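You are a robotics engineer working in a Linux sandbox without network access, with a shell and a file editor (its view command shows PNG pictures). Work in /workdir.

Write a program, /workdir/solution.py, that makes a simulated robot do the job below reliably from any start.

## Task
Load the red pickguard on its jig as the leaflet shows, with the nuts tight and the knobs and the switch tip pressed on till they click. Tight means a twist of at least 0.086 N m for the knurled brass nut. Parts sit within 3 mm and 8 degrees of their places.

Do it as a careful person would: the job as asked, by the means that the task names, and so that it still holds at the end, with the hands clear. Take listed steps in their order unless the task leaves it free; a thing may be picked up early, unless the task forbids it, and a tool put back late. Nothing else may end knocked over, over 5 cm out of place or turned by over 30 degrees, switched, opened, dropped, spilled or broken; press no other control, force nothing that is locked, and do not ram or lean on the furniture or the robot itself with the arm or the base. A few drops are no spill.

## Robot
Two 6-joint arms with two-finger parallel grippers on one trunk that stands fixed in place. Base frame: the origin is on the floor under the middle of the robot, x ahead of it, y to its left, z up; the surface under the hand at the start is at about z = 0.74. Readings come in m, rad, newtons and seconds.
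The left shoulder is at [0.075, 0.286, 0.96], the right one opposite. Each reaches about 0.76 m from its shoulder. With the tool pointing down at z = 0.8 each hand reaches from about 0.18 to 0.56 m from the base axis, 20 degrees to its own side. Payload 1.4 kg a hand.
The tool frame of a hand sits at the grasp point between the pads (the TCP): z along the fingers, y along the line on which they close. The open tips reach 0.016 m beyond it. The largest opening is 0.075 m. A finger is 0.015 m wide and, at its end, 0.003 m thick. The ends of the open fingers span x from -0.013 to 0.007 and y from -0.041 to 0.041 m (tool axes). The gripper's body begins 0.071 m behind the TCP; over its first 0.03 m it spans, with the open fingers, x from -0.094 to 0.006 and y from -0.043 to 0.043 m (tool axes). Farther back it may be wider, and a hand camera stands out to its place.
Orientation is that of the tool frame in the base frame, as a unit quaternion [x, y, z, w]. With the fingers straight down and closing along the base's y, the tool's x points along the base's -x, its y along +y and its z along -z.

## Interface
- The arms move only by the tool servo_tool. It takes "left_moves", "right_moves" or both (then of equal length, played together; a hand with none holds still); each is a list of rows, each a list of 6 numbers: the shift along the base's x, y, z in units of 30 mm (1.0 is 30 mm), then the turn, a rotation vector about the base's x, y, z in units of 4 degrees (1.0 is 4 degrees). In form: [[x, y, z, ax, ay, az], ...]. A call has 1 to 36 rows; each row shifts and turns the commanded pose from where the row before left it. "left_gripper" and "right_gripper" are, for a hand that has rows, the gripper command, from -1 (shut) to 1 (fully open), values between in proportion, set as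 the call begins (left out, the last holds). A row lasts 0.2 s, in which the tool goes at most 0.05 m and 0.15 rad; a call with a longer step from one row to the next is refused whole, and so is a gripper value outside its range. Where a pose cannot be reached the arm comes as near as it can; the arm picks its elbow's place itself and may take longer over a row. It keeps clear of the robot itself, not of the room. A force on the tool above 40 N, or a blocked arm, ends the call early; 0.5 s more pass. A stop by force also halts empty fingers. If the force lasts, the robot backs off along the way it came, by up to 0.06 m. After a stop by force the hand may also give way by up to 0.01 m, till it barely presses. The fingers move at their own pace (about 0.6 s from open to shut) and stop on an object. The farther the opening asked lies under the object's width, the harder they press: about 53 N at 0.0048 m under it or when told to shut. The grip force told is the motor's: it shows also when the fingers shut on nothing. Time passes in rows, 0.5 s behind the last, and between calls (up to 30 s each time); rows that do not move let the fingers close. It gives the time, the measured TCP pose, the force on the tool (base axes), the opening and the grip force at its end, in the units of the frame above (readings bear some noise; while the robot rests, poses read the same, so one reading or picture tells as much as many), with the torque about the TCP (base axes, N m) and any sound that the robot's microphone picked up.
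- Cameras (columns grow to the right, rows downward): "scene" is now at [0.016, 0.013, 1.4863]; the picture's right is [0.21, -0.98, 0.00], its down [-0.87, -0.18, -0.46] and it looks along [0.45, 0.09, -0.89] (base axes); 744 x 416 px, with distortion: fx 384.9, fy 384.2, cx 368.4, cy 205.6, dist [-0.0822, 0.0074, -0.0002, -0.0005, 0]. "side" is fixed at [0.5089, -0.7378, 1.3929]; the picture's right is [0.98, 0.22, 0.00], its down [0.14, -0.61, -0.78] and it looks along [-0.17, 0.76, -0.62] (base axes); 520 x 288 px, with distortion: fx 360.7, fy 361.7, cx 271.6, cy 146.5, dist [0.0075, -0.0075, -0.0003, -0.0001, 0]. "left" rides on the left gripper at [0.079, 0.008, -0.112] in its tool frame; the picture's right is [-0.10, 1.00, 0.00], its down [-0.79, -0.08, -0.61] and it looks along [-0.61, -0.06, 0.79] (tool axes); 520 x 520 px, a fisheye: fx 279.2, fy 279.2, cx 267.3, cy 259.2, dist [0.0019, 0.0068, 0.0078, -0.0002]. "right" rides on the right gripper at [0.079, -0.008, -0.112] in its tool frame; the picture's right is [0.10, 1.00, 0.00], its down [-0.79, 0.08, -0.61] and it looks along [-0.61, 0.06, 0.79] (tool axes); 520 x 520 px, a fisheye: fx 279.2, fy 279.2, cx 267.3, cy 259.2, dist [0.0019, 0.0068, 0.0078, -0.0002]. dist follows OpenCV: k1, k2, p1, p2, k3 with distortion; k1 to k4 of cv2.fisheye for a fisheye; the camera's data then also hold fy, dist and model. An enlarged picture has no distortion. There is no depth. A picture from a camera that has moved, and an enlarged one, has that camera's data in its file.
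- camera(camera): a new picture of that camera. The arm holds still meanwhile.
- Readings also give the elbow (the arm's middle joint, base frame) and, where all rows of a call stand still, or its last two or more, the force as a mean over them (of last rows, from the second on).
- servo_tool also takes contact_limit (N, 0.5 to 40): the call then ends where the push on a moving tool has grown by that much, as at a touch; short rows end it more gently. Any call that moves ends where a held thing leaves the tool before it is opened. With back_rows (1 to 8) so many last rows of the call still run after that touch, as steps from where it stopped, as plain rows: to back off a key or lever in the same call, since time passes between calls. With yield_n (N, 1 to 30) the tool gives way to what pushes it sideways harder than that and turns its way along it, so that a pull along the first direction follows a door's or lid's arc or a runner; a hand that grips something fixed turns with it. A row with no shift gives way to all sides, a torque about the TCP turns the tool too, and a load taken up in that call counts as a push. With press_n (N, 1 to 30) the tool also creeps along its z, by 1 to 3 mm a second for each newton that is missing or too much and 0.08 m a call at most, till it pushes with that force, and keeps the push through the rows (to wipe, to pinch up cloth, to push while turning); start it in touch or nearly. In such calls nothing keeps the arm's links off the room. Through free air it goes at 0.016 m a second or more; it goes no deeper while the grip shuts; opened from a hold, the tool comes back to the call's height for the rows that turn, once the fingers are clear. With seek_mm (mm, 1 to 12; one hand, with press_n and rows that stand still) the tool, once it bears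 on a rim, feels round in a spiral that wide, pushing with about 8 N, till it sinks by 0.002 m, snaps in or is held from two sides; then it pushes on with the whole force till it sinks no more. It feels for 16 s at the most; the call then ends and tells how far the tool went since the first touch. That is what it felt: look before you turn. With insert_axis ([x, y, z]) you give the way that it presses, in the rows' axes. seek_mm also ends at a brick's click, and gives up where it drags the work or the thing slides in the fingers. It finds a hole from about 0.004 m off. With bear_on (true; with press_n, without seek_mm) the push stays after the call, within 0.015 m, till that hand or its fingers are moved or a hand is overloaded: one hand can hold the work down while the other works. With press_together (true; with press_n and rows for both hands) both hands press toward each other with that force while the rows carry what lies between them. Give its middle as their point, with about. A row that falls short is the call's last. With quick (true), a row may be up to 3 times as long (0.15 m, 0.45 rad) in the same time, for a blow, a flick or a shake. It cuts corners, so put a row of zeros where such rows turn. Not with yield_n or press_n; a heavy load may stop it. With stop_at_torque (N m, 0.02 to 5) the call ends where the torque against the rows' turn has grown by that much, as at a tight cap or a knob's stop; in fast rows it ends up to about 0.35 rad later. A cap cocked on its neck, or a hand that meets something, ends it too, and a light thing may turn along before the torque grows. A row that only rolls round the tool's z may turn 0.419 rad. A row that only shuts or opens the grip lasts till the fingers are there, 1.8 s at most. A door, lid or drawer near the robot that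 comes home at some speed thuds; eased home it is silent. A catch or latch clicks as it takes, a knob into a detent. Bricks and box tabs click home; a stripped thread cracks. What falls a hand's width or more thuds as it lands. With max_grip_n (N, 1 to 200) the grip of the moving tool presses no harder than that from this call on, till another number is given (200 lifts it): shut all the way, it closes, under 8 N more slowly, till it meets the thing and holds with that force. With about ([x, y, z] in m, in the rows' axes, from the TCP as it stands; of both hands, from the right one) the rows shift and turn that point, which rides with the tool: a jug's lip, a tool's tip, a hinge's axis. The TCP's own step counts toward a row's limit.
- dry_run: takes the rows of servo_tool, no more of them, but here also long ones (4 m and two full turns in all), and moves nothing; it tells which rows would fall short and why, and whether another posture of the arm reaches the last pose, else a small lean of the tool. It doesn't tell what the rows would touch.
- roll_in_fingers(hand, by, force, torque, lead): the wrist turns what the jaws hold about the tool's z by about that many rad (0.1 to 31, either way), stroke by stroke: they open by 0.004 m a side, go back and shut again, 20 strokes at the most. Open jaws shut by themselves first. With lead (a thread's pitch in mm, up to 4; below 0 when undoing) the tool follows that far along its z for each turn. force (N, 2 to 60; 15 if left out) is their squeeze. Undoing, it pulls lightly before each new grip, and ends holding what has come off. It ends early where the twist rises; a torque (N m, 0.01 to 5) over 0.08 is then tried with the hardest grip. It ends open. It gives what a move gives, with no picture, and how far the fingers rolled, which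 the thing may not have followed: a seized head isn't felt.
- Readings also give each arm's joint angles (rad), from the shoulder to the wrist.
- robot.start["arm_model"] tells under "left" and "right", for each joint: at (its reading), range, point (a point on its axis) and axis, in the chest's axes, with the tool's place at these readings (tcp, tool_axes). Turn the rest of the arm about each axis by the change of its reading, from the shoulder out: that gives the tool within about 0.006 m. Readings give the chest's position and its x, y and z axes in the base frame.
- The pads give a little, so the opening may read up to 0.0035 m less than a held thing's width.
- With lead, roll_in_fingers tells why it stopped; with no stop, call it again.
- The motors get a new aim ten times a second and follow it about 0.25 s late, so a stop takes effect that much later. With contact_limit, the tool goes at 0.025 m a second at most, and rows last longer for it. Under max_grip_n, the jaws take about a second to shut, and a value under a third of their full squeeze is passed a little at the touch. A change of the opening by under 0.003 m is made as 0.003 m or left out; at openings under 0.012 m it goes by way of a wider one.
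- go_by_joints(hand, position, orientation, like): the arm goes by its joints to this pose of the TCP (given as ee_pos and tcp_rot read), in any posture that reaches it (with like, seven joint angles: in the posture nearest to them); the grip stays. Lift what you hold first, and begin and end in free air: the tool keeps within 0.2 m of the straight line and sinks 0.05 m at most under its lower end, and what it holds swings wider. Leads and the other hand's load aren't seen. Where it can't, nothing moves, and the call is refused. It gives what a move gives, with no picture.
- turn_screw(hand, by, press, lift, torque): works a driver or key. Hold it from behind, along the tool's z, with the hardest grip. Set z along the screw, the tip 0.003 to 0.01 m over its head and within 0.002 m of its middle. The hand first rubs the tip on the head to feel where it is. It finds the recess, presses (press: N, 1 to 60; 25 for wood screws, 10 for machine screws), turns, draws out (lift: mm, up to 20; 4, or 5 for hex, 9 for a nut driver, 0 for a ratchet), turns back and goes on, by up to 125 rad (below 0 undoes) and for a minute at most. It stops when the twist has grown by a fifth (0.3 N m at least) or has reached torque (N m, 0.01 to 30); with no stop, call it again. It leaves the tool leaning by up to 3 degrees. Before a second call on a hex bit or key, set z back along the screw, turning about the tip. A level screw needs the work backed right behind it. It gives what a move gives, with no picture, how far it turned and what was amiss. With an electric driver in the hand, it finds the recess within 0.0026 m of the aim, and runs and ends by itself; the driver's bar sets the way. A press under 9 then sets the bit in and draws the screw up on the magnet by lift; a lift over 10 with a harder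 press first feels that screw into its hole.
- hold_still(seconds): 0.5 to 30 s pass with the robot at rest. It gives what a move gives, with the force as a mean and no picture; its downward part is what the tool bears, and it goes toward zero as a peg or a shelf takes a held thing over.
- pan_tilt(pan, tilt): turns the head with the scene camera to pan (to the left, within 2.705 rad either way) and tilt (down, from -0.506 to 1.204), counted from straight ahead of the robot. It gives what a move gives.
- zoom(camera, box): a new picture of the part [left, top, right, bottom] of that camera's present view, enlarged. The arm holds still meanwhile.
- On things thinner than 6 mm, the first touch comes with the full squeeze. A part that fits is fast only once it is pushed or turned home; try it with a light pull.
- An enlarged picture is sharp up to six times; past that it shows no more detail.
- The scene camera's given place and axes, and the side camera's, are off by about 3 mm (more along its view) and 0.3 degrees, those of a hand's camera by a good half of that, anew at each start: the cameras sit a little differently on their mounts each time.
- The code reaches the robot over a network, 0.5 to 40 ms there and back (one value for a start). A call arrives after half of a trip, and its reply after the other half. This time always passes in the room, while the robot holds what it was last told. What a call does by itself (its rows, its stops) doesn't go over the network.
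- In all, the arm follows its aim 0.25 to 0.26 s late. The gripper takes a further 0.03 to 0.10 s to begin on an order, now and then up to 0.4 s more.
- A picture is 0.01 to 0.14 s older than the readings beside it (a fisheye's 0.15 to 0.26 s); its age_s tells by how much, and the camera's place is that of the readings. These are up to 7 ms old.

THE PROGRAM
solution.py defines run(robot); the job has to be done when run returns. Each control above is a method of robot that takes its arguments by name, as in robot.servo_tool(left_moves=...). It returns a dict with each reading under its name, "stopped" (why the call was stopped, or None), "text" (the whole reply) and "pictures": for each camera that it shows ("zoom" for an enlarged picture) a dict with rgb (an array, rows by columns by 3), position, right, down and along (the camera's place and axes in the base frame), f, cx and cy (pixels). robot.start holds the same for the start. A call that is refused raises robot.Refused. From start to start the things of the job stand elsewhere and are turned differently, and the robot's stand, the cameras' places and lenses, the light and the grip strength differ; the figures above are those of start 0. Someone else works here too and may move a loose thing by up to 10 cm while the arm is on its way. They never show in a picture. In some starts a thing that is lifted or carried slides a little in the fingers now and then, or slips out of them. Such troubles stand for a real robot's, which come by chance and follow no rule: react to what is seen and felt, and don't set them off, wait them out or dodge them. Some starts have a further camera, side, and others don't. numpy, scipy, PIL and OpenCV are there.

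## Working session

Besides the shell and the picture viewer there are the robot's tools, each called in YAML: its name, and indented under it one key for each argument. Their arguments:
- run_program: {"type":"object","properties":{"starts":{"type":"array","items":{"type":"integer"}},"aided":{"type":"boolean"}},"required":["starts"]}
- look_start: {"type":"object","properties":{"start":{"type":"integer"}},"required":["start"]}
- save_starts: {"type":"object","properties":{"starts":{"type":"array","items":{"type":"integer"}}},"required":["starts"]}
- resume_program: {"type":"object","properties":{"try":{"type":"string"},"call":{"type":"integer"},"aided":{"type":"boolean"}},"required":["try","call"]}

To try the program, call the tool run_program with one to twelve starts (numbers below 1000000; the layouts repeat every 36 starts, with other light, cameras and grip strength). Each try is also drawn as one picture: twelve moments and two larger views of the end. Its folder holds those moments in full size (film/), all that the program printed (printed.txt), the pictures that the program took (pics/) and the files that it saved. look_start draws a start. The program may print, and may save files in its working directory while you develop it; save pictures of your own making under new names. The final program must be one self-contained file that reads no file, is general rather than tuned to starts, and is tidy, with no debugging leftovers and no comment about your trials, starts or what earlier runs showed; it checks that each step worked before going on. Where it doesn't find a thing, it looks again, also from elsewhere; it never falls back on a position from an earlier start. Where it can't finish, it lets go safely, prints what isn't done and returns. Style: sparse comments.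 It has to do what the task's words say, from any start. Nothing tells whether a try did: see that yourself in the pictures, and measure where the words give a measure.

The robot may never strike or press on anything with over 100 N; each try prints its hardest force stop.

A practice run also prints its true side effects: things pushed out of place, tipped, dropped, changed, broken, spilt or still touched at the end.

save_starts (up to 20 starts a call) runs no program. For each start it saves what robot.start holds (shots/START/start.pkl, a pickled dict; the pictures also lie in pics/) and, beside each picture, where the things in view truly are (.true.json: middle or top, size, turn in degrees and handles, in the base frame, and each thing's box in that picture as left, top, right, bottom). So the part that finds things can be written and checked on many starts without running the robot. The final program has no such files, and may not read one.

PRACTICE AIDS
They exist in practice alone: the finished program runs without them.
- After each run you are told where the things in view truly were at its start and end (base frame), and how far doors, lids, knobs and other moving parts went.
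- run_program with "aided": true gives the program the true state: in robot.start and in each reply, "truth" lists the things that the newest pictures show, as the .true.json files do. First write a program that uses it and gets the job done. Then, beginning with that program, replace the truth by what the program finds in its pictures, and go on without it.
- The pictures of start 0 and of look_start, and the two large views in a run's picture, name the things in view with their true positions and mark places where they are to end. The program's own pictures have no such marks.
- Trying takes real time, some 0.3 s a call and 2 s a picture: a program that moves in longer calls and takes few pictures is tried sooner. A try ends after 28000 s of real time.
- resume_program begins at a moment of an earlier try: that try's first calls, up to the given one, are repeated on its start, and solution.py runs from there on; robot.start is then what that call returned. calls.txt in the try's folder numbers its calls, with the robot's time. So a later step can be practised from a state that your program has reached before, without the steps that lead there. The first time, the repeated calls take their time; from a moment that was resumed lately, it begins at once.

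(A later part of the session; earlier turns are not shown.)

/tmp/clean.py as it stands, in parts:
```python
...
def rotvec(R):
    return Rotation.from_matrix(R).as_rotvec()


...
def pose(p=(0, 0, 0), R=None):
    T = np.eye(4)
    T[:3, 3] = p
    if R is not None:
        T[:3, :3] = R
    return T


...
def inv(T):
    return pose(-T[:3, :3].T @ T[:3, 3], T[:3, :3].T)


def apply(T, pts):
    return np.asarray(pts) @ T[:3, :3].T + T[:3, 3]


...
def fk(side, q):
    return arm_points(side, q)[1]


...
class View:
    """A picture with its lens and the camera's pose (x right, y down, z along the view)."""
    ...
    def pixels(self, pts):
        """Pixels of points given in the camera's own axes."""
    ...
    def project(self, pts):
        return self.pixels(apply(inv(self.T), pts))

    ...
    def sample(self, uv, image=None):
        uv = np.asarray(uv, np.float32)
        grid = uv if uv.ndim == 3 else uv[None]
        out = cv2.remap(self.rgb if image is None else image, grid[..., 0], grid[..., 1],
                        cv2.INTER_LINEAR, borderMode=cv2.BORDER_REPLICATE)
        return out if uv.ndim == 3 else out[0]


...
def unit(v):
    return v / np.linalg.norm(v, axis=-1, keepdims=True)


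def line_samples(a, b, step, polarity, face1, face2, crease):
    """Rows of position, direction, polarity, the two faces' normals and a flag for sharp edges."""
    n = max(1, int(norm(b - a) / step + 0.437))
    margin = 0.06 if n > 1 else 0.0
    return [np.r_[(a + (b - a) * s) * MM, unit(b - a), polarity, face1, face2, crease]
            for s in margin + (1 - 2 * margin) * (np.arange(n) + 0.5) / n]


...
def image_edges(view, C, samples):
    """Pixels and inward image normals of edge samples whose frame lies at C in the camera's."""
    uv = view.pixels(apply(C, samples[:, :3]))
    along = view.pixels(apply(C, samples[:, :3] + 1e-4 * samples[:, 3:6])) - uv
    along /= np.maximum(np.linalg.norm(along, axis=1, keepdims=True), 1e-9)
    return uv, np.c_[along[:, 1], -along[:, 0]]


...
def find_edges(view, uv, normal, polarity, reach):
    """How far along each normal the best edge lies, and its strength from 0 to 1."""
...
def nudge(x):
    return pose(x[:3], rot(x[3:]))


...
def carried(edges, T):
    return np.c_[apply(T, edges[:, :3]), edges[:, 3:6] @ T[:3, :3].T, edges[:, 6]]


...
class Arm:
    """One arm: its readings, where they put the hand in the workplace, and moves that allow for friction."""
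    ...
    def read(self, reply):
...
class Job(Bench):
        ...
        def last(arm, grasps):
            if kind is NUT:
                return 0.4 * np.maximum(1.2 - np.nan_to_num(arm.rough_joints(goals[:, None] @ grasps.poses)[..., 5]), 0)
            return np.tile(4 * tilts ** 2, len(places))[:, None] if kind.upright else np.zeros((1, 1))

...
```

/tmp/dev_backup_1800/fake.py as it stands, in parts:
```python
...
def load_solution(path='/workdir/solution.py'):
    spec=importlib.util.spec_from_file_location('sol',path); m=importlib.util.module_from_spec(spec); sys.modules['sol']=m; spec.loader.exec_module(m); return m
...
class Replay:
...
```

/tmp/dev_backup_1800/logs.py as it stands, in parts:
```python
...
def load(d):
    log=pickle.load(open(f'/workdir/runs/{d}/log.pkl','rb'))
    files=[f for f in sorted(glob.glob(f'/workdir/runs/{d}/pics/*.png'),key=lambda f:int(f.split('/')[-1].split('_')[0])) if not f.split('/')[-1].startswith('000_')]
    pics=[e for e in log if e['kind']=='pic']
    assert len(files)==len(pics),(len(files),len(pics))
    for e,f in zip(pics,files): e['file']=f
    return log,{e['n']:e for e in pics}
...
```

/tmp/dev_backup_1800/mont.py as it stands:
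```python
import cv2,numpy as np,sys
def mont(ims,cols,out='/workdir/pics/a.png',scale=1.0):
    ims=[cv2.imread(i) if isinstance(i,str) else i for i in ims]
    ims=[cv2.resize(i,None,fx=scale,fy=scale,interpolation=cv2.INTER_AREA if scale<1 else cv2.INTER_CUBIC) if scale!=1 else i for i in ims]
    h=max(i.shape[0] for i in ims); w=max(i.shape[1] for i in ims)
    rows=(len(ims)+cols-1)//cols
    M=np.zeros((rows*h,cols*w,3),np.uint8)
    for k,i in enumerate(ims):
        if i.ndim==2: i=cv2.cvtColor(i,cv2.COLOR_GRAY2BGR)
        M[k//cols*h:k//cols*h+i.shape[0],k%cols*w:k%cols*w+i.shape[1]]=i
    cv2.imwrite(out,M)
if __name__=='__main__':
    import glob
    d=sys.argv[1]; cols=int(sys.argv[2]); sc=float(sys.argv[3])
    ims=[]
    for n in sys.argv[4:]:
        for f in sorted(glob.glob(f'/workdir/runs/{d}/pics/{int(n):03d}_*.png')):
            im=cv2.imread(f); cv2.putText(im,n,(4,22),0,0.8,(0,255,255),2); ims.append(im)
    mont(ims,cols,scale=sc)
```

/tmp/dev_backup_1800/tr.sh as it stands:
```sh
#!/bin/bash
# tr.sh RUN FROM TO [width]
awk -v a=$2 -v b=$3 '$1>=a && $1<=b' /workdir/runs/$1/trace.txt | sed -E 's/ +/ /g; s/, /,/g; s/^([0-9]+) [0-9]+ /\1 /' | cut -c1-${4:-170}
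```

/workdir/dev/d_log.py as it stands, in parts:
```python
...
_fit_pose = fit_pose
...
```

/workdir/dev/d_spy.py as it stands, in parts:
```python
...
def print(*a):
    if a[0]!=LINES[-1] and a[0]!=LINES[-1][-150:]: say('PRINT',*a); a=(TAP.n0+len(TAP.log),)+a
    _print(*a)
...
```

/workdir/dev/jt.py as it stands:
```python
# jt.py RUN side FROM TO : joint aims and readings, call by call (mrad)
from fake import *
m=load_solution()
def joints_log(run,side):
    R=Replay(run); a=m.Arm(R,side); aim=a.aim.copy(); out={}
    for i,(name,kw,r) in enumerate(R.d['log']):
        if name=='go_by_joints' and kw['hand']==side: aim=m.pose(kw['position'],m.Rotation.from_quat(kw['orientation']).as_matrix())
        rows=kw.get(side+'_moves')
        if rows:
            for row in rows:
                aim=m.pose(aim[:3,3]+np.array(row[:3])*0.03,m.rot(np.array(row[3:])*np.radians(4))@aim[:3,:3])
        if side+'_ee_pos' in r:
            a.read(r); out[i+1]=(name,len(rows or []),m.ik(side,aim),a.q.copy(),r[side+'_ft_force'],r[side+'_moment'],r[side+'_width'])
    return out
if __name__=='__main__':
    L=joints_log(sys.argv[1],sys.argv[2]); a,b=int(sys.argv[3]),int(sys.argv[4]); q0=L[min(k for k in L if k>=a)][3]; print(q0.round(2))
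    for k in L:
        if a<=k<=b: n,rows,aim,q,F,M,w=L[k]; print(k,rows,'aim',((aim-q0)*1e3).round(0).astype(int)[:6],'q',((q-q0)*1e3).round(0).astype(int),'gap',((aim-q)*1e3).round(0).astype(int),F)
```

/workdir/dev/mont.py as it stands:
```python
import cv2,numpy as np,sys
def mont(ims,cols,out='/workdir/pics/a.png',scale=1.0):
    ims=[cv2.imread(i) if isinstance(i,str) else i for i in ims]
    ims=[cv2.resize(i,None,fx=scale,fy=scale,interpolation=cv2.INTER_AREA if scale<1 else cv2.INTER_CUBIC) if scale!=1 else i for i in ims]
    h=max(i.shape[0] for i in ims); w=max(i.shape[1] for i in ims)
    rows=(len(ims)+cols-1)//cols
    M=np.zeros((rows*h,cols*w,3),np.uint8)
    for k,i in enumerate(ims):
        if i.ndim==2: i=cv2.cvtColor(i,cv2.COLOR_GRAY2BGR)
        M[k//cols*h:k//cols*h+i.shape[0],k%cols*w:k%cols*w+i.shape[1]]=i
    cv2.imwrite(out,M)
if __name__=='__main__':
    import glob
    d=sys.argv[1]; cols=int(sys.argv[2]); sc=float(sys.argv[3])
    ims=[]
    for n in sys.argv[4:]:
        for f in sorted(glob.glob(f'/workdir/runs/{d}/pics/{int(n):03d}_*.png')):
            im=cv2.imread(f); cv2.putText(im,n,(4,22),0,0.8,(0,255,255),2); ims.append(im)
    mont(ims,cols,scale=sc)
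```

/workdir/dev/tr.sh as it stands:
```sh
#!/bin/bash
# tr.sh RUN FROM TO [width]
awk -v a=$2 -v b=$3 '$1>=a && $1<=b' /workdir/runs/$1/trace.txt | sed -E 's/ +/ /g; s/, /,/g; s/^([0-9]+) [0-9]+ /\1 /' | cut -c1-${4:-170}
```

```bash
cd /workdir/dev && cat > t60.py <<'E'
from fake import *
from mont import mont
m=load_solution(); np.set_printoptions(precision=2,suppress=True,linewidth=200)
D=pickle.load(open('calviews.pkl','rb'))
def views_of(entries):
    V=[]
    for f,d,T,w in entries:
        v=m.View(dict(d,rgb=cv2.imread(f)[:,:,::-1])); v.T=m.inv(T)@v.T; v.width=w; V.append(v)
    return V
def samples(P,w=75):
    rows=[]
    for s in (1,-1):
        for a,b in P:
            a,b=(np.array(p,float)*[1,s,1]+[0,s*w/2,0] for p in (a,b))
            rows+=m.line_samples(a,b,1.0,-s,[0,0,1],[0,0,1],1)
    return np.array(rows)
def meanimage(V,T,s,size=300):
    # mean picture resampled on the plane x=7 / as seen, around one fingertip
    ims=[]
    for v in V:
        eye=v.T[:3,3]; c=m.apply(T,np.array([0.002,s*0.039,0.008])); a=m.unit(c-eye); r=m.unit(np.cross(a,[1,0,0.6])); r*=np.sign(r[1]); d=np.cross(a,r)
        g=(np.arange(size)-size/2)*0.028/size; pts=c+g[None,:,None]*r+g[:,None,None]*d
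        ims.append(v.sample(v.project(pts)).astype(np.float32))
    return np.median(ims,0),(c,r,d,eye)
if __name__=='__main__':
    P=[((-25,0,-6),(-3,0,16)),((-3,0,16),(5,0,16)),((5.5,3,13),(5.5,7.5,-9))]
    for pol in (1,-1):
        S=samples(P); S[:,6]*=pol; V=views_of(D['038_start74']['left'][0]); f=m._fit_pose(V,lambda *_:S,np.eye(4),np.eye(4),[0.003]*3+[0.003]*3,(12,8,5,3,2.5)); print(pol,f.support,f.pose[:3,3]*1e3,V[0].f,[v.width for v in V])
    ims=[]
    for run,side in (('038_start74','left'),('038_start83','left'),('038_start87','right'),('036_start53','right')):
        V=views_of(D[run][side][0])
        for s in (-1,1): ims.append((255*(meanimage(V,np.eye(4),s,400)[0][:,:,::-1]/255)**0.6).astype(np.uint8))
    mont(ims,4,'/workdir/pics/a.png')
E
python t60.py
```

```text
1 0.049003169997464874 [-3.87  0.87 -2.21] [424.2 424.2] [0.0749, 0.0749, 0.0749, 0.0749, 0.0749, 0.0749, 0.0749, 0.0749, 0.0749]
-1 0.24392922946223458 [-1.12  0.8   2.55] [424.2 424.2] [0.0749, 0.0749, 0.0749, 0.0749, 0.0749, 0.0749, 0.0749, 0.0749, 0.0749]
```

View /workdir/pics/a.png

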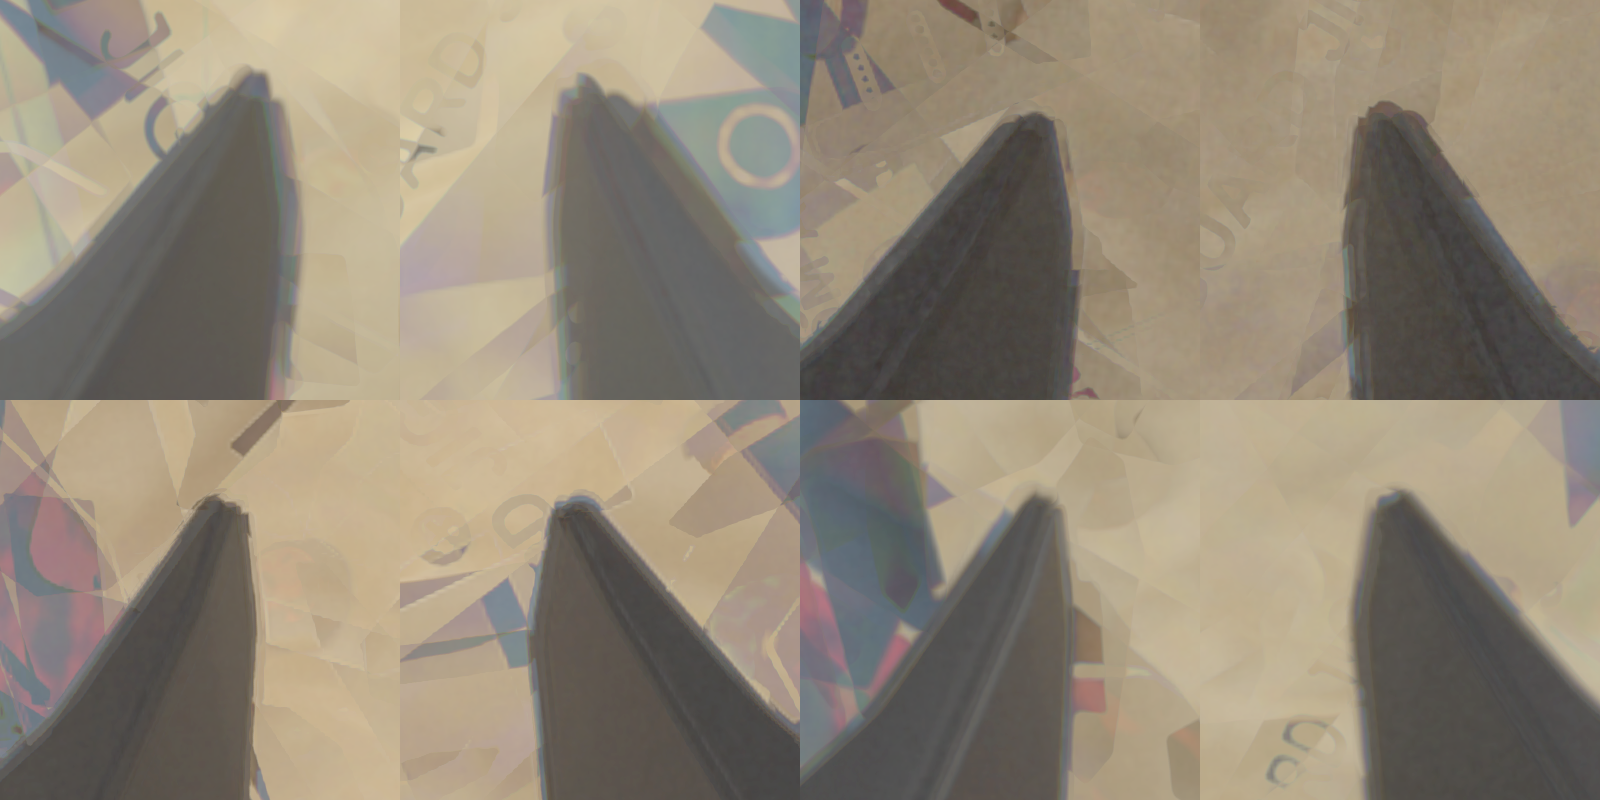

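```bash
cd /workdir/dev && cat > t61.py <<'E'
from t60 import *
for run,side in (('038_start74','left'),('038_start83','left')):
    V=views_of(D[run][side][0])
    for v in V: print(v.T[:3,3]*1e3, v.T[:3,2], v.c, v.f, v.w)
R=Replay('038_start74')
for i,(n,kw,r) in enumerate(R.d['log'][:30]):
    if n=='zoom' and kw['camera']=='left': print(i+1,kw,{k:v for k,v in r.items() if k!='pictures'},r['pictures']); break
ims=[]
V=views_of(D['038_start74']['left'][0])
for v in V[:8]: ims.append((255*(meanimage([v],np.eye(4),-1,400)[0][:,:,::-1]/255)**0.6).astype(np.uint8))
mont(ims,4,'/workdir/pics/a.png')
E
python t61.py | cut -c1-1200
```

```text
[  78.1     8.56 -112.61] [-0.61 -0.06  0.79] [251.9 353. ] [424.2 424.2] 520
[  77.98    7.06 -112.92] [-0.61 -0.06  0.79] [252.7 372.1] [502.1 502.1] 520
[  78.12    7.32 -112.18] [-0.61 -0.06  0.79] [248.2 367.9] [496.7 496.7] 520
[  79.43    6.53 -112.51] [-0.61 -0.06  0.79] [241.4 389.4] [575.8 575.8] 520
[  78.52    6.73 -111.99] [-0.61 -0.06  0.79] [248.2 374.3] [508.6 508.6] 520
[  79.57    8.46 -111.72] [-0.61 -0.06  0.79] [244.3 378.2] [537.5 537.5] 520
[  79.54    9.06 -112.57] [-0.61 -0.06  0.79] [251.9 366.7] [450.1 450.1] 520
[  79.92    8.13 -112.09] [-0.61 -0.06  0.79] [249.9 368.4] [412.1 412.1] 520
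[  79.7     7.82 -111.63] [-0.61 -0.06  0.79] [240.8 384.3] [586. 586.] 520
[  77.88    7.7  -112.39] [-0.61 -0.06  0.79] [247.7 366.3] [484.1 484.1] 520
[  78.53    6.92 -111.52] [-0.61 -0.06  0.79] [250.1 376.7] [567.7 567.7] 520
[  79.49    7.28 -111.72] [-0.61 -0.06  0.79] [245.4 378. ] [586. 586.] 520
[  79.7     6.89 -112.17] [-0.61 -0.06  0.79] [245.3 372.4] [555.6 555.6] 520
[  78.49    6.88 -112.67] [-0.61 -0.06  0.79] [246.7 362.7] [503. 503.] 520
[  78.76    8.51 -112.03] [-0.61 -0.06  0.79] [240.4 367.2] [493. 493.] 520
[  78.81    8.45 -111.91] [-0.61 -0.06  0.79] [246.4 360.4] [447.4 447.4] 520
[  79.74    8.19 -111.95] [-0.61 -0.06  0.79] [247.2 371.9] [515.2 515.2] 520
[  78.93    8.74 -112.57] [-0.61 -0.06  0.79] [242.5 372.7] [561.7 561.7] 520
20 {'camera': 'left', 'box': [np.float64(136.22430460267802), np.float64(81.99522366524914), np.float64(405.0694708144496), np.float64(350.8403898770207)]} {'stopped': None, 'text': '1.52 times; it has an f, cx and cy of its own', '1.52 times; it has an f, cx and cy of its own': ''} {'zoom': {'position': array([0.3 , 0.22, 0.97]), 'right': array([ 0.43,  0.9 , -0.01]), 'down': array([ 0.71, -0.33,  0.62]), 'along': array([ 0.55, -0.27, -0.79]), 'f': 424.2, 'cx': 251.9, 'cy': 353.0, 'age_s': 0.207}}
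```

View /workdir/pics/a.png

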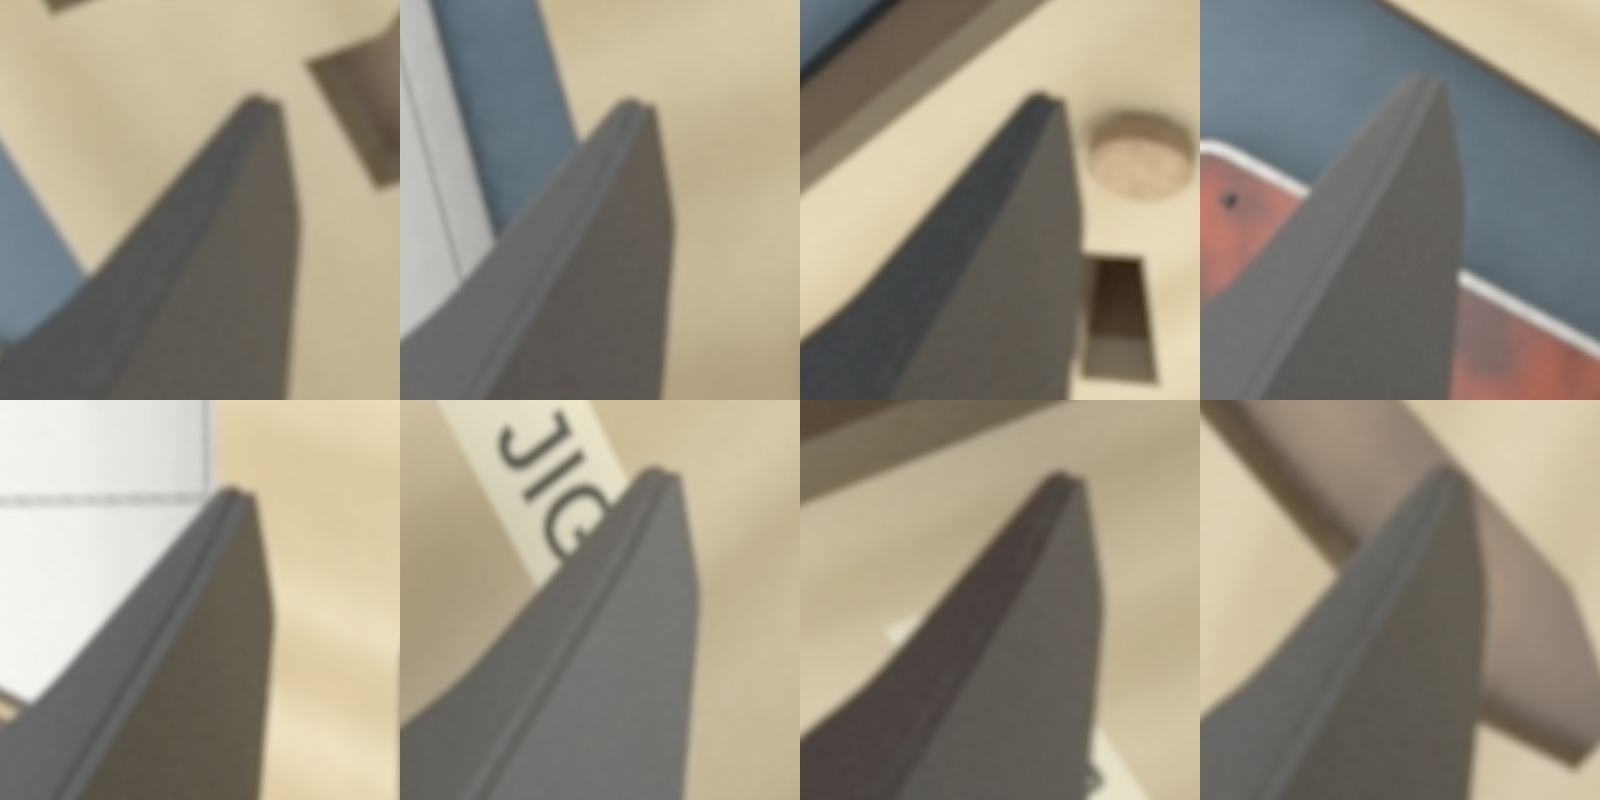

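```bash
cd /workdir/dev && cat > t62.py <<'E'
from fake import *
m=load_solution(); np.set_printoptions(precision=2,suppress=True,linewidth=200)
R=Replay(sys.argv[1]); L=R.d['log']; last={}; out={s:[] for s in m.SIDES}; arms={s:m.Arm(R,s) for s in m.SIDES}
for i,(n,kw,r) in enumerate(L):
    for s in m.SIDES:
        if s+'_ee_pos' in r: last[s]=(m.pose(r[s+'_ee_pos'],m.Rotation.from_quat(r[s+'_tcp_rot']).as_matrix()),kw); arms[s].read(r)
    if n=='zoom' and kw['camera'] in m.SIDES:
        s=kw['camera']; d=r['pictures']['zoom']; C=m.View(dict(d,rgb=np.zeros((2,2,3),np.uint8))).T
        A=m.inv(last[s][0])@C; B=m.inv(m.fk(s,arms[s].q))@C; rows=last[s][1].get(s+'_moves',[])
        still=sum(1 for x in rows if not any(x))
        out[s].append(np.r_[i+1,len(rows),still,A[:3,3]*1e3,B[:3,3]*1e3,m.rotvec(A[:3,:3])*1e3,m.rotvec(B[:3,:3])*1e3,arms[s].q])
for s in m.SIDES:
    o=np.array(out[s]); print(s,len(o)); o[:,9:15]-=np.median(o[:,9:15],0); print(o[:14].round(1)); print(o[:,3:15].std(0))
print(d)
E
python t62.py 038_start74
```

```text
left 82
[[  20.    27.     3.    78.     8.4 -112.7   78.1    8.6 -112.6   -1.     1.4   -0.    -0.9    0.6    0.6   -0.3    0.5    1.7    0.9   -0.    -0. ]
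 [  22.    21.     3.    78.     7.1 -112.9   78.     7.1 -112.9    2.    -1.9   -1.9    1.4   -1.3   -0.9    0.1    1.     0.9    1.4   -0.5    1.1]
 [  24.    16.     3.    78.1    7.3 -112.2   78.1    7.3 -112.2   -0.4   -0.     0.3   -0.7   -0.1    0.6   -0.8    0.5    1.7    1.     0.4    1.7]
 [  26.    22.     3.    79.4    6.6 -112.5   79.4    6.5 -112.5    2.7   -2.2    0.5    2.4   -1.3    0.3    0.5    0.1    2.2    0.7   -0.7    1.7]
 [  28.    15.     3.    78.6    6.8 -111.9   78.5    6.7 -112.    -0.9   -2.4   -0.5   -0.4   -1.    -0.3   -0.4    0.1    2.6   -0.3    0.     1.9]
 [  31.     1.     1.    79.5    8.4 -111.7   79.6    8.5 -111.7    0.9    1.9   -0.1    0.7    1.4   -0.1   -0.6   -0.1    2.9   -0.5    0.3   -1.4]
 [  33.    13.     3.    79.6    9.  -112.6   79.5    9.1 -112.6    0.2    1.6    1.6    0.5    1.5    1.9    0.2    0.2    2.2    0.5   -0.5   -1.9]
 [  35.    18.     3.    79.8    8.1 -112.1   79.9    8.1 -112.1    3.7    0.2   -0.1    2.9   -0.2   -0.2   -0.6    0.8    1.4    1.     0.5   -1.9]
 [  37.    11.     3.    79.7    7.6 -111.6   79.7    7.8 -111.6    0.3   -0.1    0.9    1.9   -0.8    0.3   -1.1    0.4    2.     0.9    0.8   -1.5]
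 [  64.     7.     3.    79.3    9.1 -112.6   79.4    9.  -112.6   -0.3    0.5   -1.1   -0.8    0.7   -0.5   -0.6    1.     1.     0.9   -0.3   -0.9]
 [  72.     6.     2.    79.3    8.7 -112.7   79.2    8.7 -112.8   -0.9    0.6    1.1    0.1    0.9    0.4   -0.6    1.     1.     0.9   -0.3   -0.9]
 [  75.     4.     2.    79.2    8.8 -112.7   79.2    8.9 -112.7   -1.1    1.1    0.4   -0.3    0.8    0.8   -0.1    1.1    0.9    1.2   -0.4   -1.4]
 [  83.     1.     1.    79.3    8.9 -112.6   79.3    8.9 -112.5   -0.    -0.    -0.    -0.7    0.6    0.7   -0.1    1.1    0.9    1.1   -0.4   -1.4]
 [  88.     5.     2.    79.1    8.7 -113.1   79.2    8.9 -113.1   -0.6    1.8    0.6   -0.3    1.2    1.    -0.1    1.1    0.9    1.1   -0.4   -1.4]]
[0.73 0.73 0.31 0.73 0.74 0.29 0.99 1.16 0.88 0.77 0.78 0.73]
right 55
[[  42.     5.     3.    79.2   -8.4 -112.7   79.3   -8.3 -112.7   -0.8    0.5    0.    -0.4   -0.2   -0.5    0.9    0.5    1.7    0.5   -0.    -0.1]
 [  44.    10.     3.    78.8   -8.2 -112.5   78.8   -8.3 -112.5    0.6   -1.1   -0.6    0.1   -0.9   -0.3    1.1    0.9    1.     1.    -0.2   -0.8]
 [  46.    12.     3.    78.7   -8.2 -113.1   78.8   -8.1 -113.     0.7    0.8   -0.7    0.3    0.1   -1.2    0.8    1.     1.     0.8    0.5   -0.3]
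 [  48.    18.     3.    78.7   -7.6 -112.9   78.7   -7.5 -112.9    1.3   -0.9   -0.8    1.6   -0.6   -0.     0.6    0.6    1.9   -0.1    0.6   -1.7]
 [  50.    11.     3.    78.6   -7.4 -112.2   78.4   -7.5 -112.3    0.4   -0.3   -0.5    0.8    0.8    0.6    0.9    0.8    1.3    0.3   -0.2   -1.9]
 [  52.    15.     3.    78.6   -7.6 -112.8   78.7   -7.5 -112.8   -0.2    0.1   -0.9   -0.3   -0.4   -0.4    0.5    0.9    0.9    1.1    0.6   -1.9]
 [  55.     9.     3.    79.7   -7.5 -112.3   79.6   -7.6 -112.4    2.    -2.8   -1.     1.5   -1.4   -0.2    1.1    0.6    1.8    0.1   -0.5    1.6]
 [  57.    12.     3.    79.6   -7.5 -112.6   79.6   -7.4 -112.6    0.9   -1.4    0.9    1.1   -1.7   -0.3    0.8    0.8    1.2    0.6    0.4    1.9]
 [  59.    15.     3.    79.4   -7.4 -112.3   79.5   -7.5 -112.3    3.5   -0.1   -1.4    1.9   -0.1   -1.1    1.1    1.1    0.9    0.9   -0.8    1.7]
 [ 188.    19.     3.    79.    -8.4 -112.8   79.    -8.2 -112.8   -1.6    1.4   -0.2   -0.8    0.    -0.3    0.4    1.     1.3    0.1    0.6    0.5]
 [ 195.     6.     2.    79.    -8.2 -112.7   79.1   -8.  -112.7   -0.     0.9    1.     0.    -0.2    0.4    0.4    1.     1.3    0.1    0.6    0.6]
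 [ 198.     4.     2.    79.    -8.2 -113.1   79.    -8.2 -113.    -0.3   -0.1   -1.4   -0.5   -0.1   -0.3    0.9    1.1    1.1    0.2    0.4    0.4]
 [ 206.     1.     1.    79.1   -8.2 -113.1   79.1   -8.2 -113.1    1.1   -0.1    0.2    1.1    0.1    0.1    0.9    1.1    1.1    0.1    0.4    0.4]
 [ 215.     5.     2.    79.3   -8.  -113.2   79.2   -8.2 -113.2    1.3   -1.6   -0.1    0.7    0.    -0.2    0.9    1.1    1.1    0.1    0.4    0.3]]
[0.37 0.34 0.29 0.37 0.3  0.28 1.02 1.06 0.79 0.69 0.62 0.59]
{'position': array([0.49, 0.2 , 0.97]), 'right': array([-0.91,  0.42, -0.04]), 'down': array([0.37, 0.84, 0.4 ]), 'along': array([ 0.2 ,  0.35, -0.92]), 'f': 121.3, 'cx': 259.8, 'cy': 259.8, 'age_s': 0.211}
```

```bash
cd /workdir/dev && cat > t63.py <<'E'
from fake import *
m=load_solution(); np.set_printoptions(precision=2,suppress=True,linewidth=200)
for run in sys.argv[1:]:
  R=Replay(run); L=R.d['log']; out={s:[] for s in m.SIDES}; arms={s:m.Arm(R,s) for s in m.SIDES}
  for i,(n,kw,r) in enumerate(L):
    for s in m.SIDES:
        if s+'_ee_pos' in r: arms[s].read(r)
    if n=='zoom' and kw['camera'] in m.SIDES:
        s=kw['camera']; d=r['pictures']['zoom']; C=m.View(dict(d,rgb=np.zeros((2,2,3),np.uint8))).T
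        out[s].append((m.fk(s,arms[s].q),C))
  for s in m.SIDES:
    A=np.vstack([np.c_[T[:3,:3],np.eye(3)] for T,C in out[s]]); b=np.concatenate([(C-T)[:3,3] for T,C in out[s]])*1e3
    x=np.linalg.lstsq(A,b,rcond=None)[0]; res=(b-A@x).reshape(-1,3)
    R0=m.inv(out[s][0][0])[:3,:3]@out[s][0][1][:3,:3]
    b=np.concatenate([m.rotvec(C[:3,:3]@(T[:3,:3]@R0).T) for T,C in out[s]])*1e3; y=np.linalg.lstsq(A,b,rcond=None)[0]; r2=(b-A@y).reshape(-1,3)
    print(run,s,len(res),x,res.std(0),abs(res).max(),'| rot',y,r2.std(0))
E
python t63.py 038_start74 038_start83 038_start87 038_start46 038_start84
```

```text
038_start74 left 82 [  78.97    7.77 -112.42    1.09    0.41    0.19] [0.12 0.15 0.16] 0.44753270684873137 | rot [ 1.45  0.45  1.13  0.23 -0.55  1.5 ] [0.51 0.42 0.45]
038_start74 right 55 [  78.96   -7.73 -112.35    0.35   -0.52    0.28] [0.14 0.15 0.14] 0.35143470537122745 | rot [ 0.63  0.86  1.13  0.24 -0.55  1.  ] [0.52 0.41 0.45]
038_start83 left 14 [  78.89    7.74 -112.33    0.88   -0.41    0.21] [0.14 0.14 0.17] 0.39138138308102555 | rot [ 0.49 -0.34  0.78  0.3   0.01  0.45] [0.55 0.52 0.43]
038_start83 right 11 [  79.     -7.76 -112.56   -0.01   -0.39    0.02] [0.12 0.19 0.1 ] 0.3348983738114555 | rot [ 0.13  0.88  0.84  0.52 -0.11  0.47] [0.32 0.43 0.42]
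038_start87 left 53 [  79.01    7.74 -112.3     0.91    0.84    0.29] [0.13 0.14 0.17] 0.5245585458781861 | rot [-0.52 -0.66 -0.98 -0.64  1.07 -0.64] [0.51 0.47 0.43]
038_start87 right 137 [  78.96   -7.73 -112.39    0.55   -0.34    0.3 ] [0.15 0.15 0.16] 0.44819594604342683 | rot [ 0.84 -1.48 -0.9  -0.72  1.02 -0.6 ] [0.51 0.36 0.49]
038_start46 left 162 [  78.96    7.73 -112.45    0.66    1.07    0.18] [0.15 0.14 0.15] 0.44237603238560297 | rot [-0.69 -0.58 -1.01 -0.1   0.38 -0.99] [0.43 0.43 0.54]
038_start46 right 75 [  78.97   -7.72 -112.4     0.66   -0.17    0.28] [0.14 0.16 0.16] 0.4090503615027359 | rot [ 0.5  -0.42 -1.82 -0.18  0.48 -1.14] [0.41 0.42 0.51]
038_start84 left 74 [  78.97    7.73 -112.4    -1.16   -0.6     0.23] [0.14 0.14 0.14] 0.5739801143189638 | rot [-0.04 -0.1   2.61  0.74  0.07  0.84] [0.43 0.43 0.53]
038_start84 right 109 [  78.95   -7.73 -112.38   -0.45    0.51    0.32] [0.14 0.15 0.15] 0.4682043365730397 | rot [0.76 0.69 1.1  0.77 0.05 0.94] [0.41 0.43 0.55]
```

```bash
cd /workdir/dev && cat > t64.py <<'E'
from t60 import *
import t60
NOM={}
for s,y in (('left',1),('right',-1)):
    Rs=[(m.inv(T)@m.View(dict(d,rgb=np.zeros((2,2,3),np.uint8))).T)[:3,:3] for run in D for f,d,T,w in D[run][s][0]]
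    NOM[s]=m.pose(np.array([78.97,7.73*y,-112.4])*1e-3,m.Rotation.from_matrix(Rs).mean().as_matrix())
def views(run,s):
    V=views_of(D[run][s][0])
    for v in V: v.T=NOM[s]
    return V
if __name__=='__main__':
    ims=[]
    for run,side in (('038_start74','left'),('038_start83','left'),('038_start87','right'),('036_start53','right')):
        V=views(run,side)
        for s in (-1,1):
            im,(c,r,d,eye)=meanimage(V,np.eye(4),s,400); im=(255*(im[:,:,::-1]/255)**0.6).astype(np.uint8).copy()
            S=samples([((-25,0,-6),(-3,0,16)),((-3,0,16),(7,0,16)),((7,3,16),(7,8,-9))])[:,:3]; a=m.unit(c-eye)
            p=eye+(S-eye)*(((c-eye)@a)/((S-eye)@a))[:,None]-c
            for u in np.c_[p@r,p@d]/0.028*400+200:
                if abs(u).max()<3000: cv2.circle(im,(int(u[0]*16),int(u[1]*16)),20,(0,255,0),-1,cv2.LINE_AA,4)
            ims.append(im)
    mont(ims,4,'/workdir/pics/a.png')
E
python t64.py
```

```text
(no output)
```

View /workdir/pics/a.png

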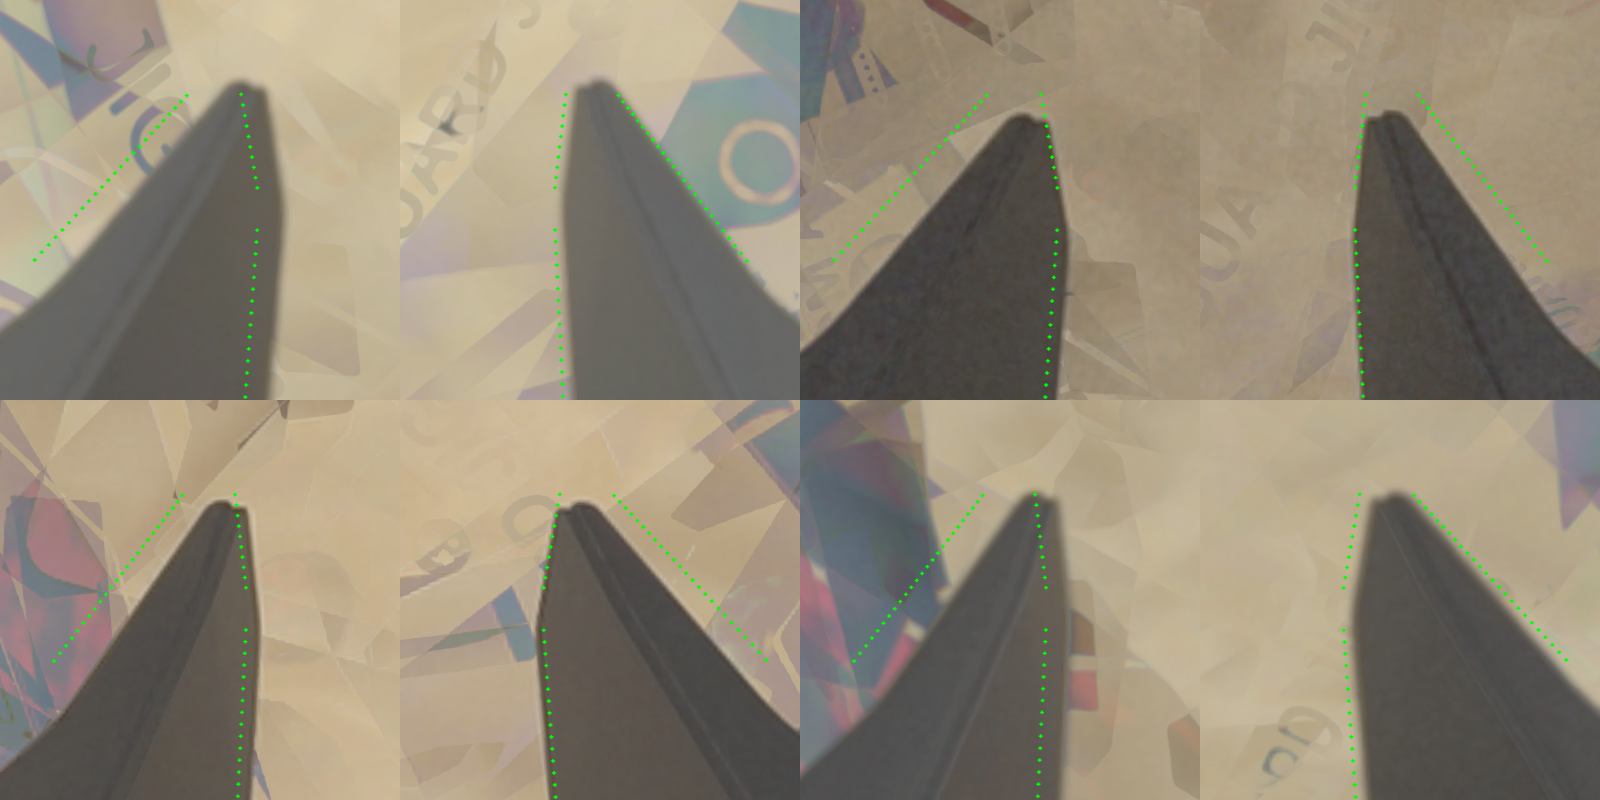

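```bash
cd /workdir/dev && cat > t65.py <<'E'
from t64 import *
import time
# median picture per run and side, in a fixed virtual camera
def med(run,s):
    V=views(run,s); v0=m.View(dict(rgb=np.zeros((260,520,3),np.uint8),position=[0,0,0],right=[1,0,0],down=[0,1,0],along=[0,0,1],f=600,cx=260,cy=150))
    g=np.stack(np.meshgrid(np.arange(520),np.arange(260)),-1); P=np.concatenate([(g-v0.c)/v0.f,np.ones((260,520,1))],-1)
    v0.rgb=np.median([v.sample(v.pixels(P)) for v in V],0).astype(np.uint8); v0.T=NOM[s]; return v0
try: M=pickle.load(open('med.pkl','rb'))
except Exception: M={(r,s):med(r,s) for r in D for s in m.SIDES}; pickle.dump(M,open('med.pkl','wb'))
def model(p):
    return [((-23,p[0],-4),(-4,p[1],15)),((-2,p[2],16),(5,p[3],16)),((p[6],0.2,16),(p[6],2.2,16)),((6,2.6+p[4],13),(6,6.6+p[5],-7))]
def S_of(p):
    S=samples(model(p),74.9); S[:,6]*=-1; return S
p=np.array([0,0,0,0,0,0,6.]); poses={k:np.eye(4) for k in M}
F=m.pose([0.002,0,0.012])
for it in range(4):
    S=m.carried(S_of(p),m.inv(F)); A=[];b=[];sup=[];ts=[]
    for k,v in M.items():
        f=m._fit_pose([v],lambda *_:S,poses[k]@F,F,[0.004]*3+[0.003]*3,(20,14,10,6,4,2.5) if it==0 else (5,3,2.5)); poses[k]=f.pose@m.inv(F); sup.append(f.support); ts.append((f.pose-F)[:3,3]*1e3)
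        C=m.inv(v.T)@poses[k]; uv,n=m.image_edges(v,C,S_of(p)); off,st=m.find_edges(v,uv,n,S[:,6],3.5)
        J=np.array([((m.image_edges(v,C,S_of(p+1e-3*e))[0]-uv)*n).sum(1)/1e-3 for e in np.eye(7)]).T
        # take the pose's freedom out
        Jp=np.array([((m.image_edges(v,C@m.nudge(np.r_[1e-6*e,0,0,0]),S_of(p))[0]-uv)*n).sum(1)/1e-3 for e in np.eye(3)]).T
        w=st*np.exp(-0.25*off**2); J,Jp,off=J*w[:,None],Jp*w[:,None],off*w; Q=np.eye(len(off))-Jp@np.linalg.pinv(Jp); A.append(Q@J); b.append(Q@off)
    A=np.vstack(A+[np.diag([3,3,3,3,3,3,3.])]); b=np.concatenate(b+[np.zeros(7)]); p=p+np.linalg.lstsq(A,b,rcond=None)[0]; ts=np.array(ts)
    print(it,'p',p,'support',np.percentile(sup,[0,10,50]),'mean',ts.mean(0),ts[::2].mean(0),ts[1::2].mean(0),'std',ts.std(0))
ax=NOM['left'][:3,:3]; print('in camera axes',(ts[::2]@ax).std(0))
rot=np.array([m.rotvec(P[:3,:3]) for P in poses.values()])*1e3; print('rot',rot.mean(0),rot.std(0))
pickle.dump((p,poses),open('fingerfit.pkl','wb'))
E
python t65.py
```

```text
0 p [ 0.03 -0.46 -0.07 -0.07  0.31 -0.15  5.93] support [0.63 0.67 0.69] mean [ 0.21  0.26 -0.24] [ 0.46  0.25 -0.48] [-0.04  0.28 -0.  ] std [1.42 1.03 1.75]
1 p [-0.04 -0.6  -0.18 -0.18  0.23 -0.24  5.81] support [0.75 0.78 0.81] mean [ 0.34  0.25 -1.26] [ 0.6   0.25 -1.51] [ 0.09  0.26 -1.02] std [1.43 1.03 1.83]
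2 p [-0.13 -0.7  -0.28 -0.28  0.13 -0.35  5.76] support [0.75 0.78 0.82] mean [ 0.54  0.25 -1.66] [ 0.79  0.27 -1.9 ] [ 0.28  0.23 -1.42] std [1.43 1.02 1.83]
3 p [-0.21 -0.79 -0.37 -0.38  0.03 -0.45  5.75] support [0.75 0.78 0.82] mean [ 0.72  0.25 -1.99] [ 0.98  0.29 -2.24] [ 0.47  0.21 -1.75] std [1.42 1.02 1.83]
in camera axes [1.04 0.96 1.68]
rot [ 0.19  0.03 -0.13] [0.83 0.12 0.75]
```

```bash
cd /workdir/dev && ./tr.sh 038_start87 716 738 130 | grep -v "fit tighten"; python jt.py 038_start87 right 729 738 | cut -c1-150; ./tr.sh 038_start46 876 892 130 | grep -v "fit tighten"; python jt.py 038_start46 left 885 892 | cut -c1-150;  python jt.py 038_start39 right 422 431 | cut -c1-150
```

```text
716 swing (1) True -0.39 twist 0.06 w 13.6 [-1.9,-0.7,-0.8] [-0.5,0.5,0.6]
717 swing (1) True -0.39 twist 0.02 w 13.6 [-2.5,-0.1,-1.6] [-0.5,0.8,0.5]
718 swing (1) True -0.39 twist 0.05 w 13.6 [-2.5,0.5,-1.4] [-0.3,0.9,0.5]
719 swing (1) True -0.39 twist 0.03 w 13.6 [-1.9,0.8,-1.5] [-0.1,1.0,0.5]
720 swing (1) True -0.39 twist 0.00 w 13.6 [-1.5,1.5,-1.5] [0.4,1.0,0.5]
721 swing (1) True -0.39 twist 0.04 w 13.6 [-1.4,3.2,-1.6] [0.8,0.8,0.5]
723 grip (1) 26.7
724 swing (1) True 2.71 twist 0.01 w 26.7 [1.6,0.6,0.4] [0.2,-0.5,0.5]
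729 settle (5) err 0.5 at [0.3,-0.4,0.4] [-0.1,-0.3,0.8]
731 fit fit_mounted sup 0.71 n 130 [-0.3,-0.8,0.1] [0.0,-0.0,-0.0]
731 sight (2) 
737 settle (6) err 1.1 at [0.8,0.8,1.8] [0.1,-0.1,0.8]
738 grip (1) 4.7
738 FAILED Failed('the fingers did not close on the nut')
738 PRINT Trouble: the fingers did not close on the nut
[0.6 1.  1.  0.9 0.3 1.1]
729 1 aim [-1 10 -9 16  2 -7] q [0 0 0 0 0 0] gap [-1 10 -9 16  2 -7] [-2.0, -0.2, 0.3]
730 1 aim [-1 10 -9 16  2 -7] q [0 0 0 0 0 0] gap [ -1  10 -10  17   2  -7] [-0.6, -0.6, 1.1]
732 1 aim [-1 -6 -9 22  2 -7] q [-1  0 -6  7 -2  0] gap [ 0 -6 -4 15  4 -7] [-0.1, 0.3, 0.8]
733 1 aim [-1 12 -9 20  9 -7] q [ 0  4  3 -3 -2  0] gap [ -1   8 -13  23  10  -7] [-0.6, -1.2, 0.2]
734 1 aim [ -1 -21  -9  17  10  -7] q [ 0  1 -3  8 -2  0] gap [ -1 -22  -6   9  12  -7] [0.5, 0.3, 0.3]
735 1 aim [-1 -6 -9 12 12 -7] q [ 1  2 -3  1 -2  0] gap [-2 -8 -6 12 13 -7] [0.2, 0.3, -0.3]
736 1 aim [-1 -6 -9 21 13 -7] q [-1  1  5 -5  0  0] gap [  0  -7 -14  27  13  -7] [2.4, 1.9, -0.1]
737 1 aim [ -1 -24  -9  18  16  -7] q [  2   0 -10   9   5   0] gap [ -3 -25   0   9  11  -7] [2.5, 1.3, -0.7]
738 1 aim [ -1 -24  -9  18  16  -7] q [  0 -14   0  12   5  -1] gap [ -1 -10  -9   6  11  -6] [1.1, 0.5, 0.0]
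876 swing (1) True -0.38 twist 0.05 w 13.7 [0.1,-0.1,-0.5] [-0.4,-0.2,-0.1]
877 swing (1) True -0.38 twist 0.05 w 13.7 [0.1,-0.6,-0.6] [-0.5,-0.2,-0.1]
878 swing (1) True -0.38 twist 0.01 w 13.7 [-0.4,-0.5,-0.8] [-0.5,-0.3,0.1]
879 swing (1) True -0.38 twist 0.03 w 13.7 [-0.5,-0.6,-0.7] [-0.4,-0.4,-0.1]
880 swing (1) True -0.38 twist 0.03 w 13.7 [-0.3,-0.7,-0.6] [-0.4,-0.0,-0.3]
881 swing (1) True -0.38 twist 0.01 w 13.7 [-0.9,-0.2,-0.3] [-0.6,-0.2,-0.3]
882 swing (1) True -0.38 twist 0.04 w 13.7 [-1.2,0.6,-0.7] [-0.2,-0.1,-0.1]
884 grip (1) 26.6
885 swing (1) True 4.20 twist -0.05 w 26.6 [0.3,2.0,4.4] [-0.1,-0.3,0.0]
891 settle (6) err 1.0 at [0.7,-0.6,2.4] [-0.9,-0.4,-0.0]
892 grip (1) 4.3
892 FAILED Failed('the fingers did not close on the nut')
892 PRINT Trouble: the fingers did not close on the nut
[-0.5  0.5  2.   0.7 -0.   2. ]
885 32 aim [ -3   6   3 -19  -4   8] q [0 0 0 0 0 0] gap [ -3   6   3 -19  -4   8] [1.7, -1.1, 0.1]
886 1 aim [  2  33   1 -29 -20  -4] q [  1   4   0  -4 -14  -1] gap [  1  30   1 -25  -7  -3] [-0.8, 0.9, 0.0]
887 1 aim [  2  37   1 -32 -14  -4] q [ -1  11   5 -18 -11  -1] gap [  3  27  -4 -14  -3  -3] [-0.6, 0.6, 0.7]
888 1 aim [  2  37   1 -38 -14  -4] q [  1  10   6 -26 -13  -1] gap [  1  27  -5 -12  -1  -3] [1.1, -0.1, -0.2]
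889 1 aim [  2  39   1 -35 -14  -4] q [  3  11   6 -26 -12  -1] gap [ 0 27 -5 -9 -2 -3] [-0.1, -0.8, 0.9]
890 1 aim [  2  39   1 -35 -14  -4] q [  1  12   7 -26 -13  -1] gap [ 1 27 -6 -9 -1 -3] [0.7, -0.4, 0.3]
891 1 aim [  2  39   1 -35 -14  -4] q [  1  12   7 -26 -13  -1] gap [ 1 27 -6 -9 -1 -3] [-0.6, 0.6, 0.5]
892 1 aim [  2  39   1 -35 -14  -4] q [  0  11   5 -18 -14   0] gap [  2  27  -4 -17   0  -3] [-0.7, -0.2, 1.8]
[0.6 0.5 2.  0.3 0.5 0.9]
423 1 aim [ 3  2  5 -3  5 -6] q [0 0 0 0 0 0] gap [ 3  2  5 -3  5 -6] [-1.6, -0.6, 1.0]
424 6 aim [  4  26  24 -27  -9  -1] q [  4   2  10 -27   9  -3] gap [ -1  23  14   0 -17   1] [0.5, 1.2, 3.7]
425 3 aim [-6 30 -4  9 20 49] q [-3 13 -7 -1 29 47] gap [ -3  16   3  10 -10   3] [-0.8, 1.6, 2.6]
426 3 aim [ -9  39 -22  39  33  96] q [ -4  24 -29  35  40  93] gap [-5 15  7  4 -7  3] [-1.4, 0.5, 2.1]
427 4 aim [ 12  -9  47 -63 -26 -53] q [  9   0  24 -64   1 -44] gap [  3  -9  23   1 -27  -9] [1.2, 0.5, 1.5]
428 1 aim [ 12  -9  47 -63 -26 -53] q [  9   0  24 -64   1 -44] gap [  3  -9  23   1 -27  -9] [1.2, 1.1, 1.0]
430 1 aim [ 10  -7  28 -67   0 -45] q [  9   0  21 -58   4 -42] gap [ 1 -6  7 -9 -4 -3] [0.1, 0.7, -0.8]
431 1 aim [ 10  -7  28 -67   0 -45] q [  8   0  20 -58   4 -41] gap [ 1 -7  7 -9 -4 -3] [0.4, -0.3, 0.0]
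```

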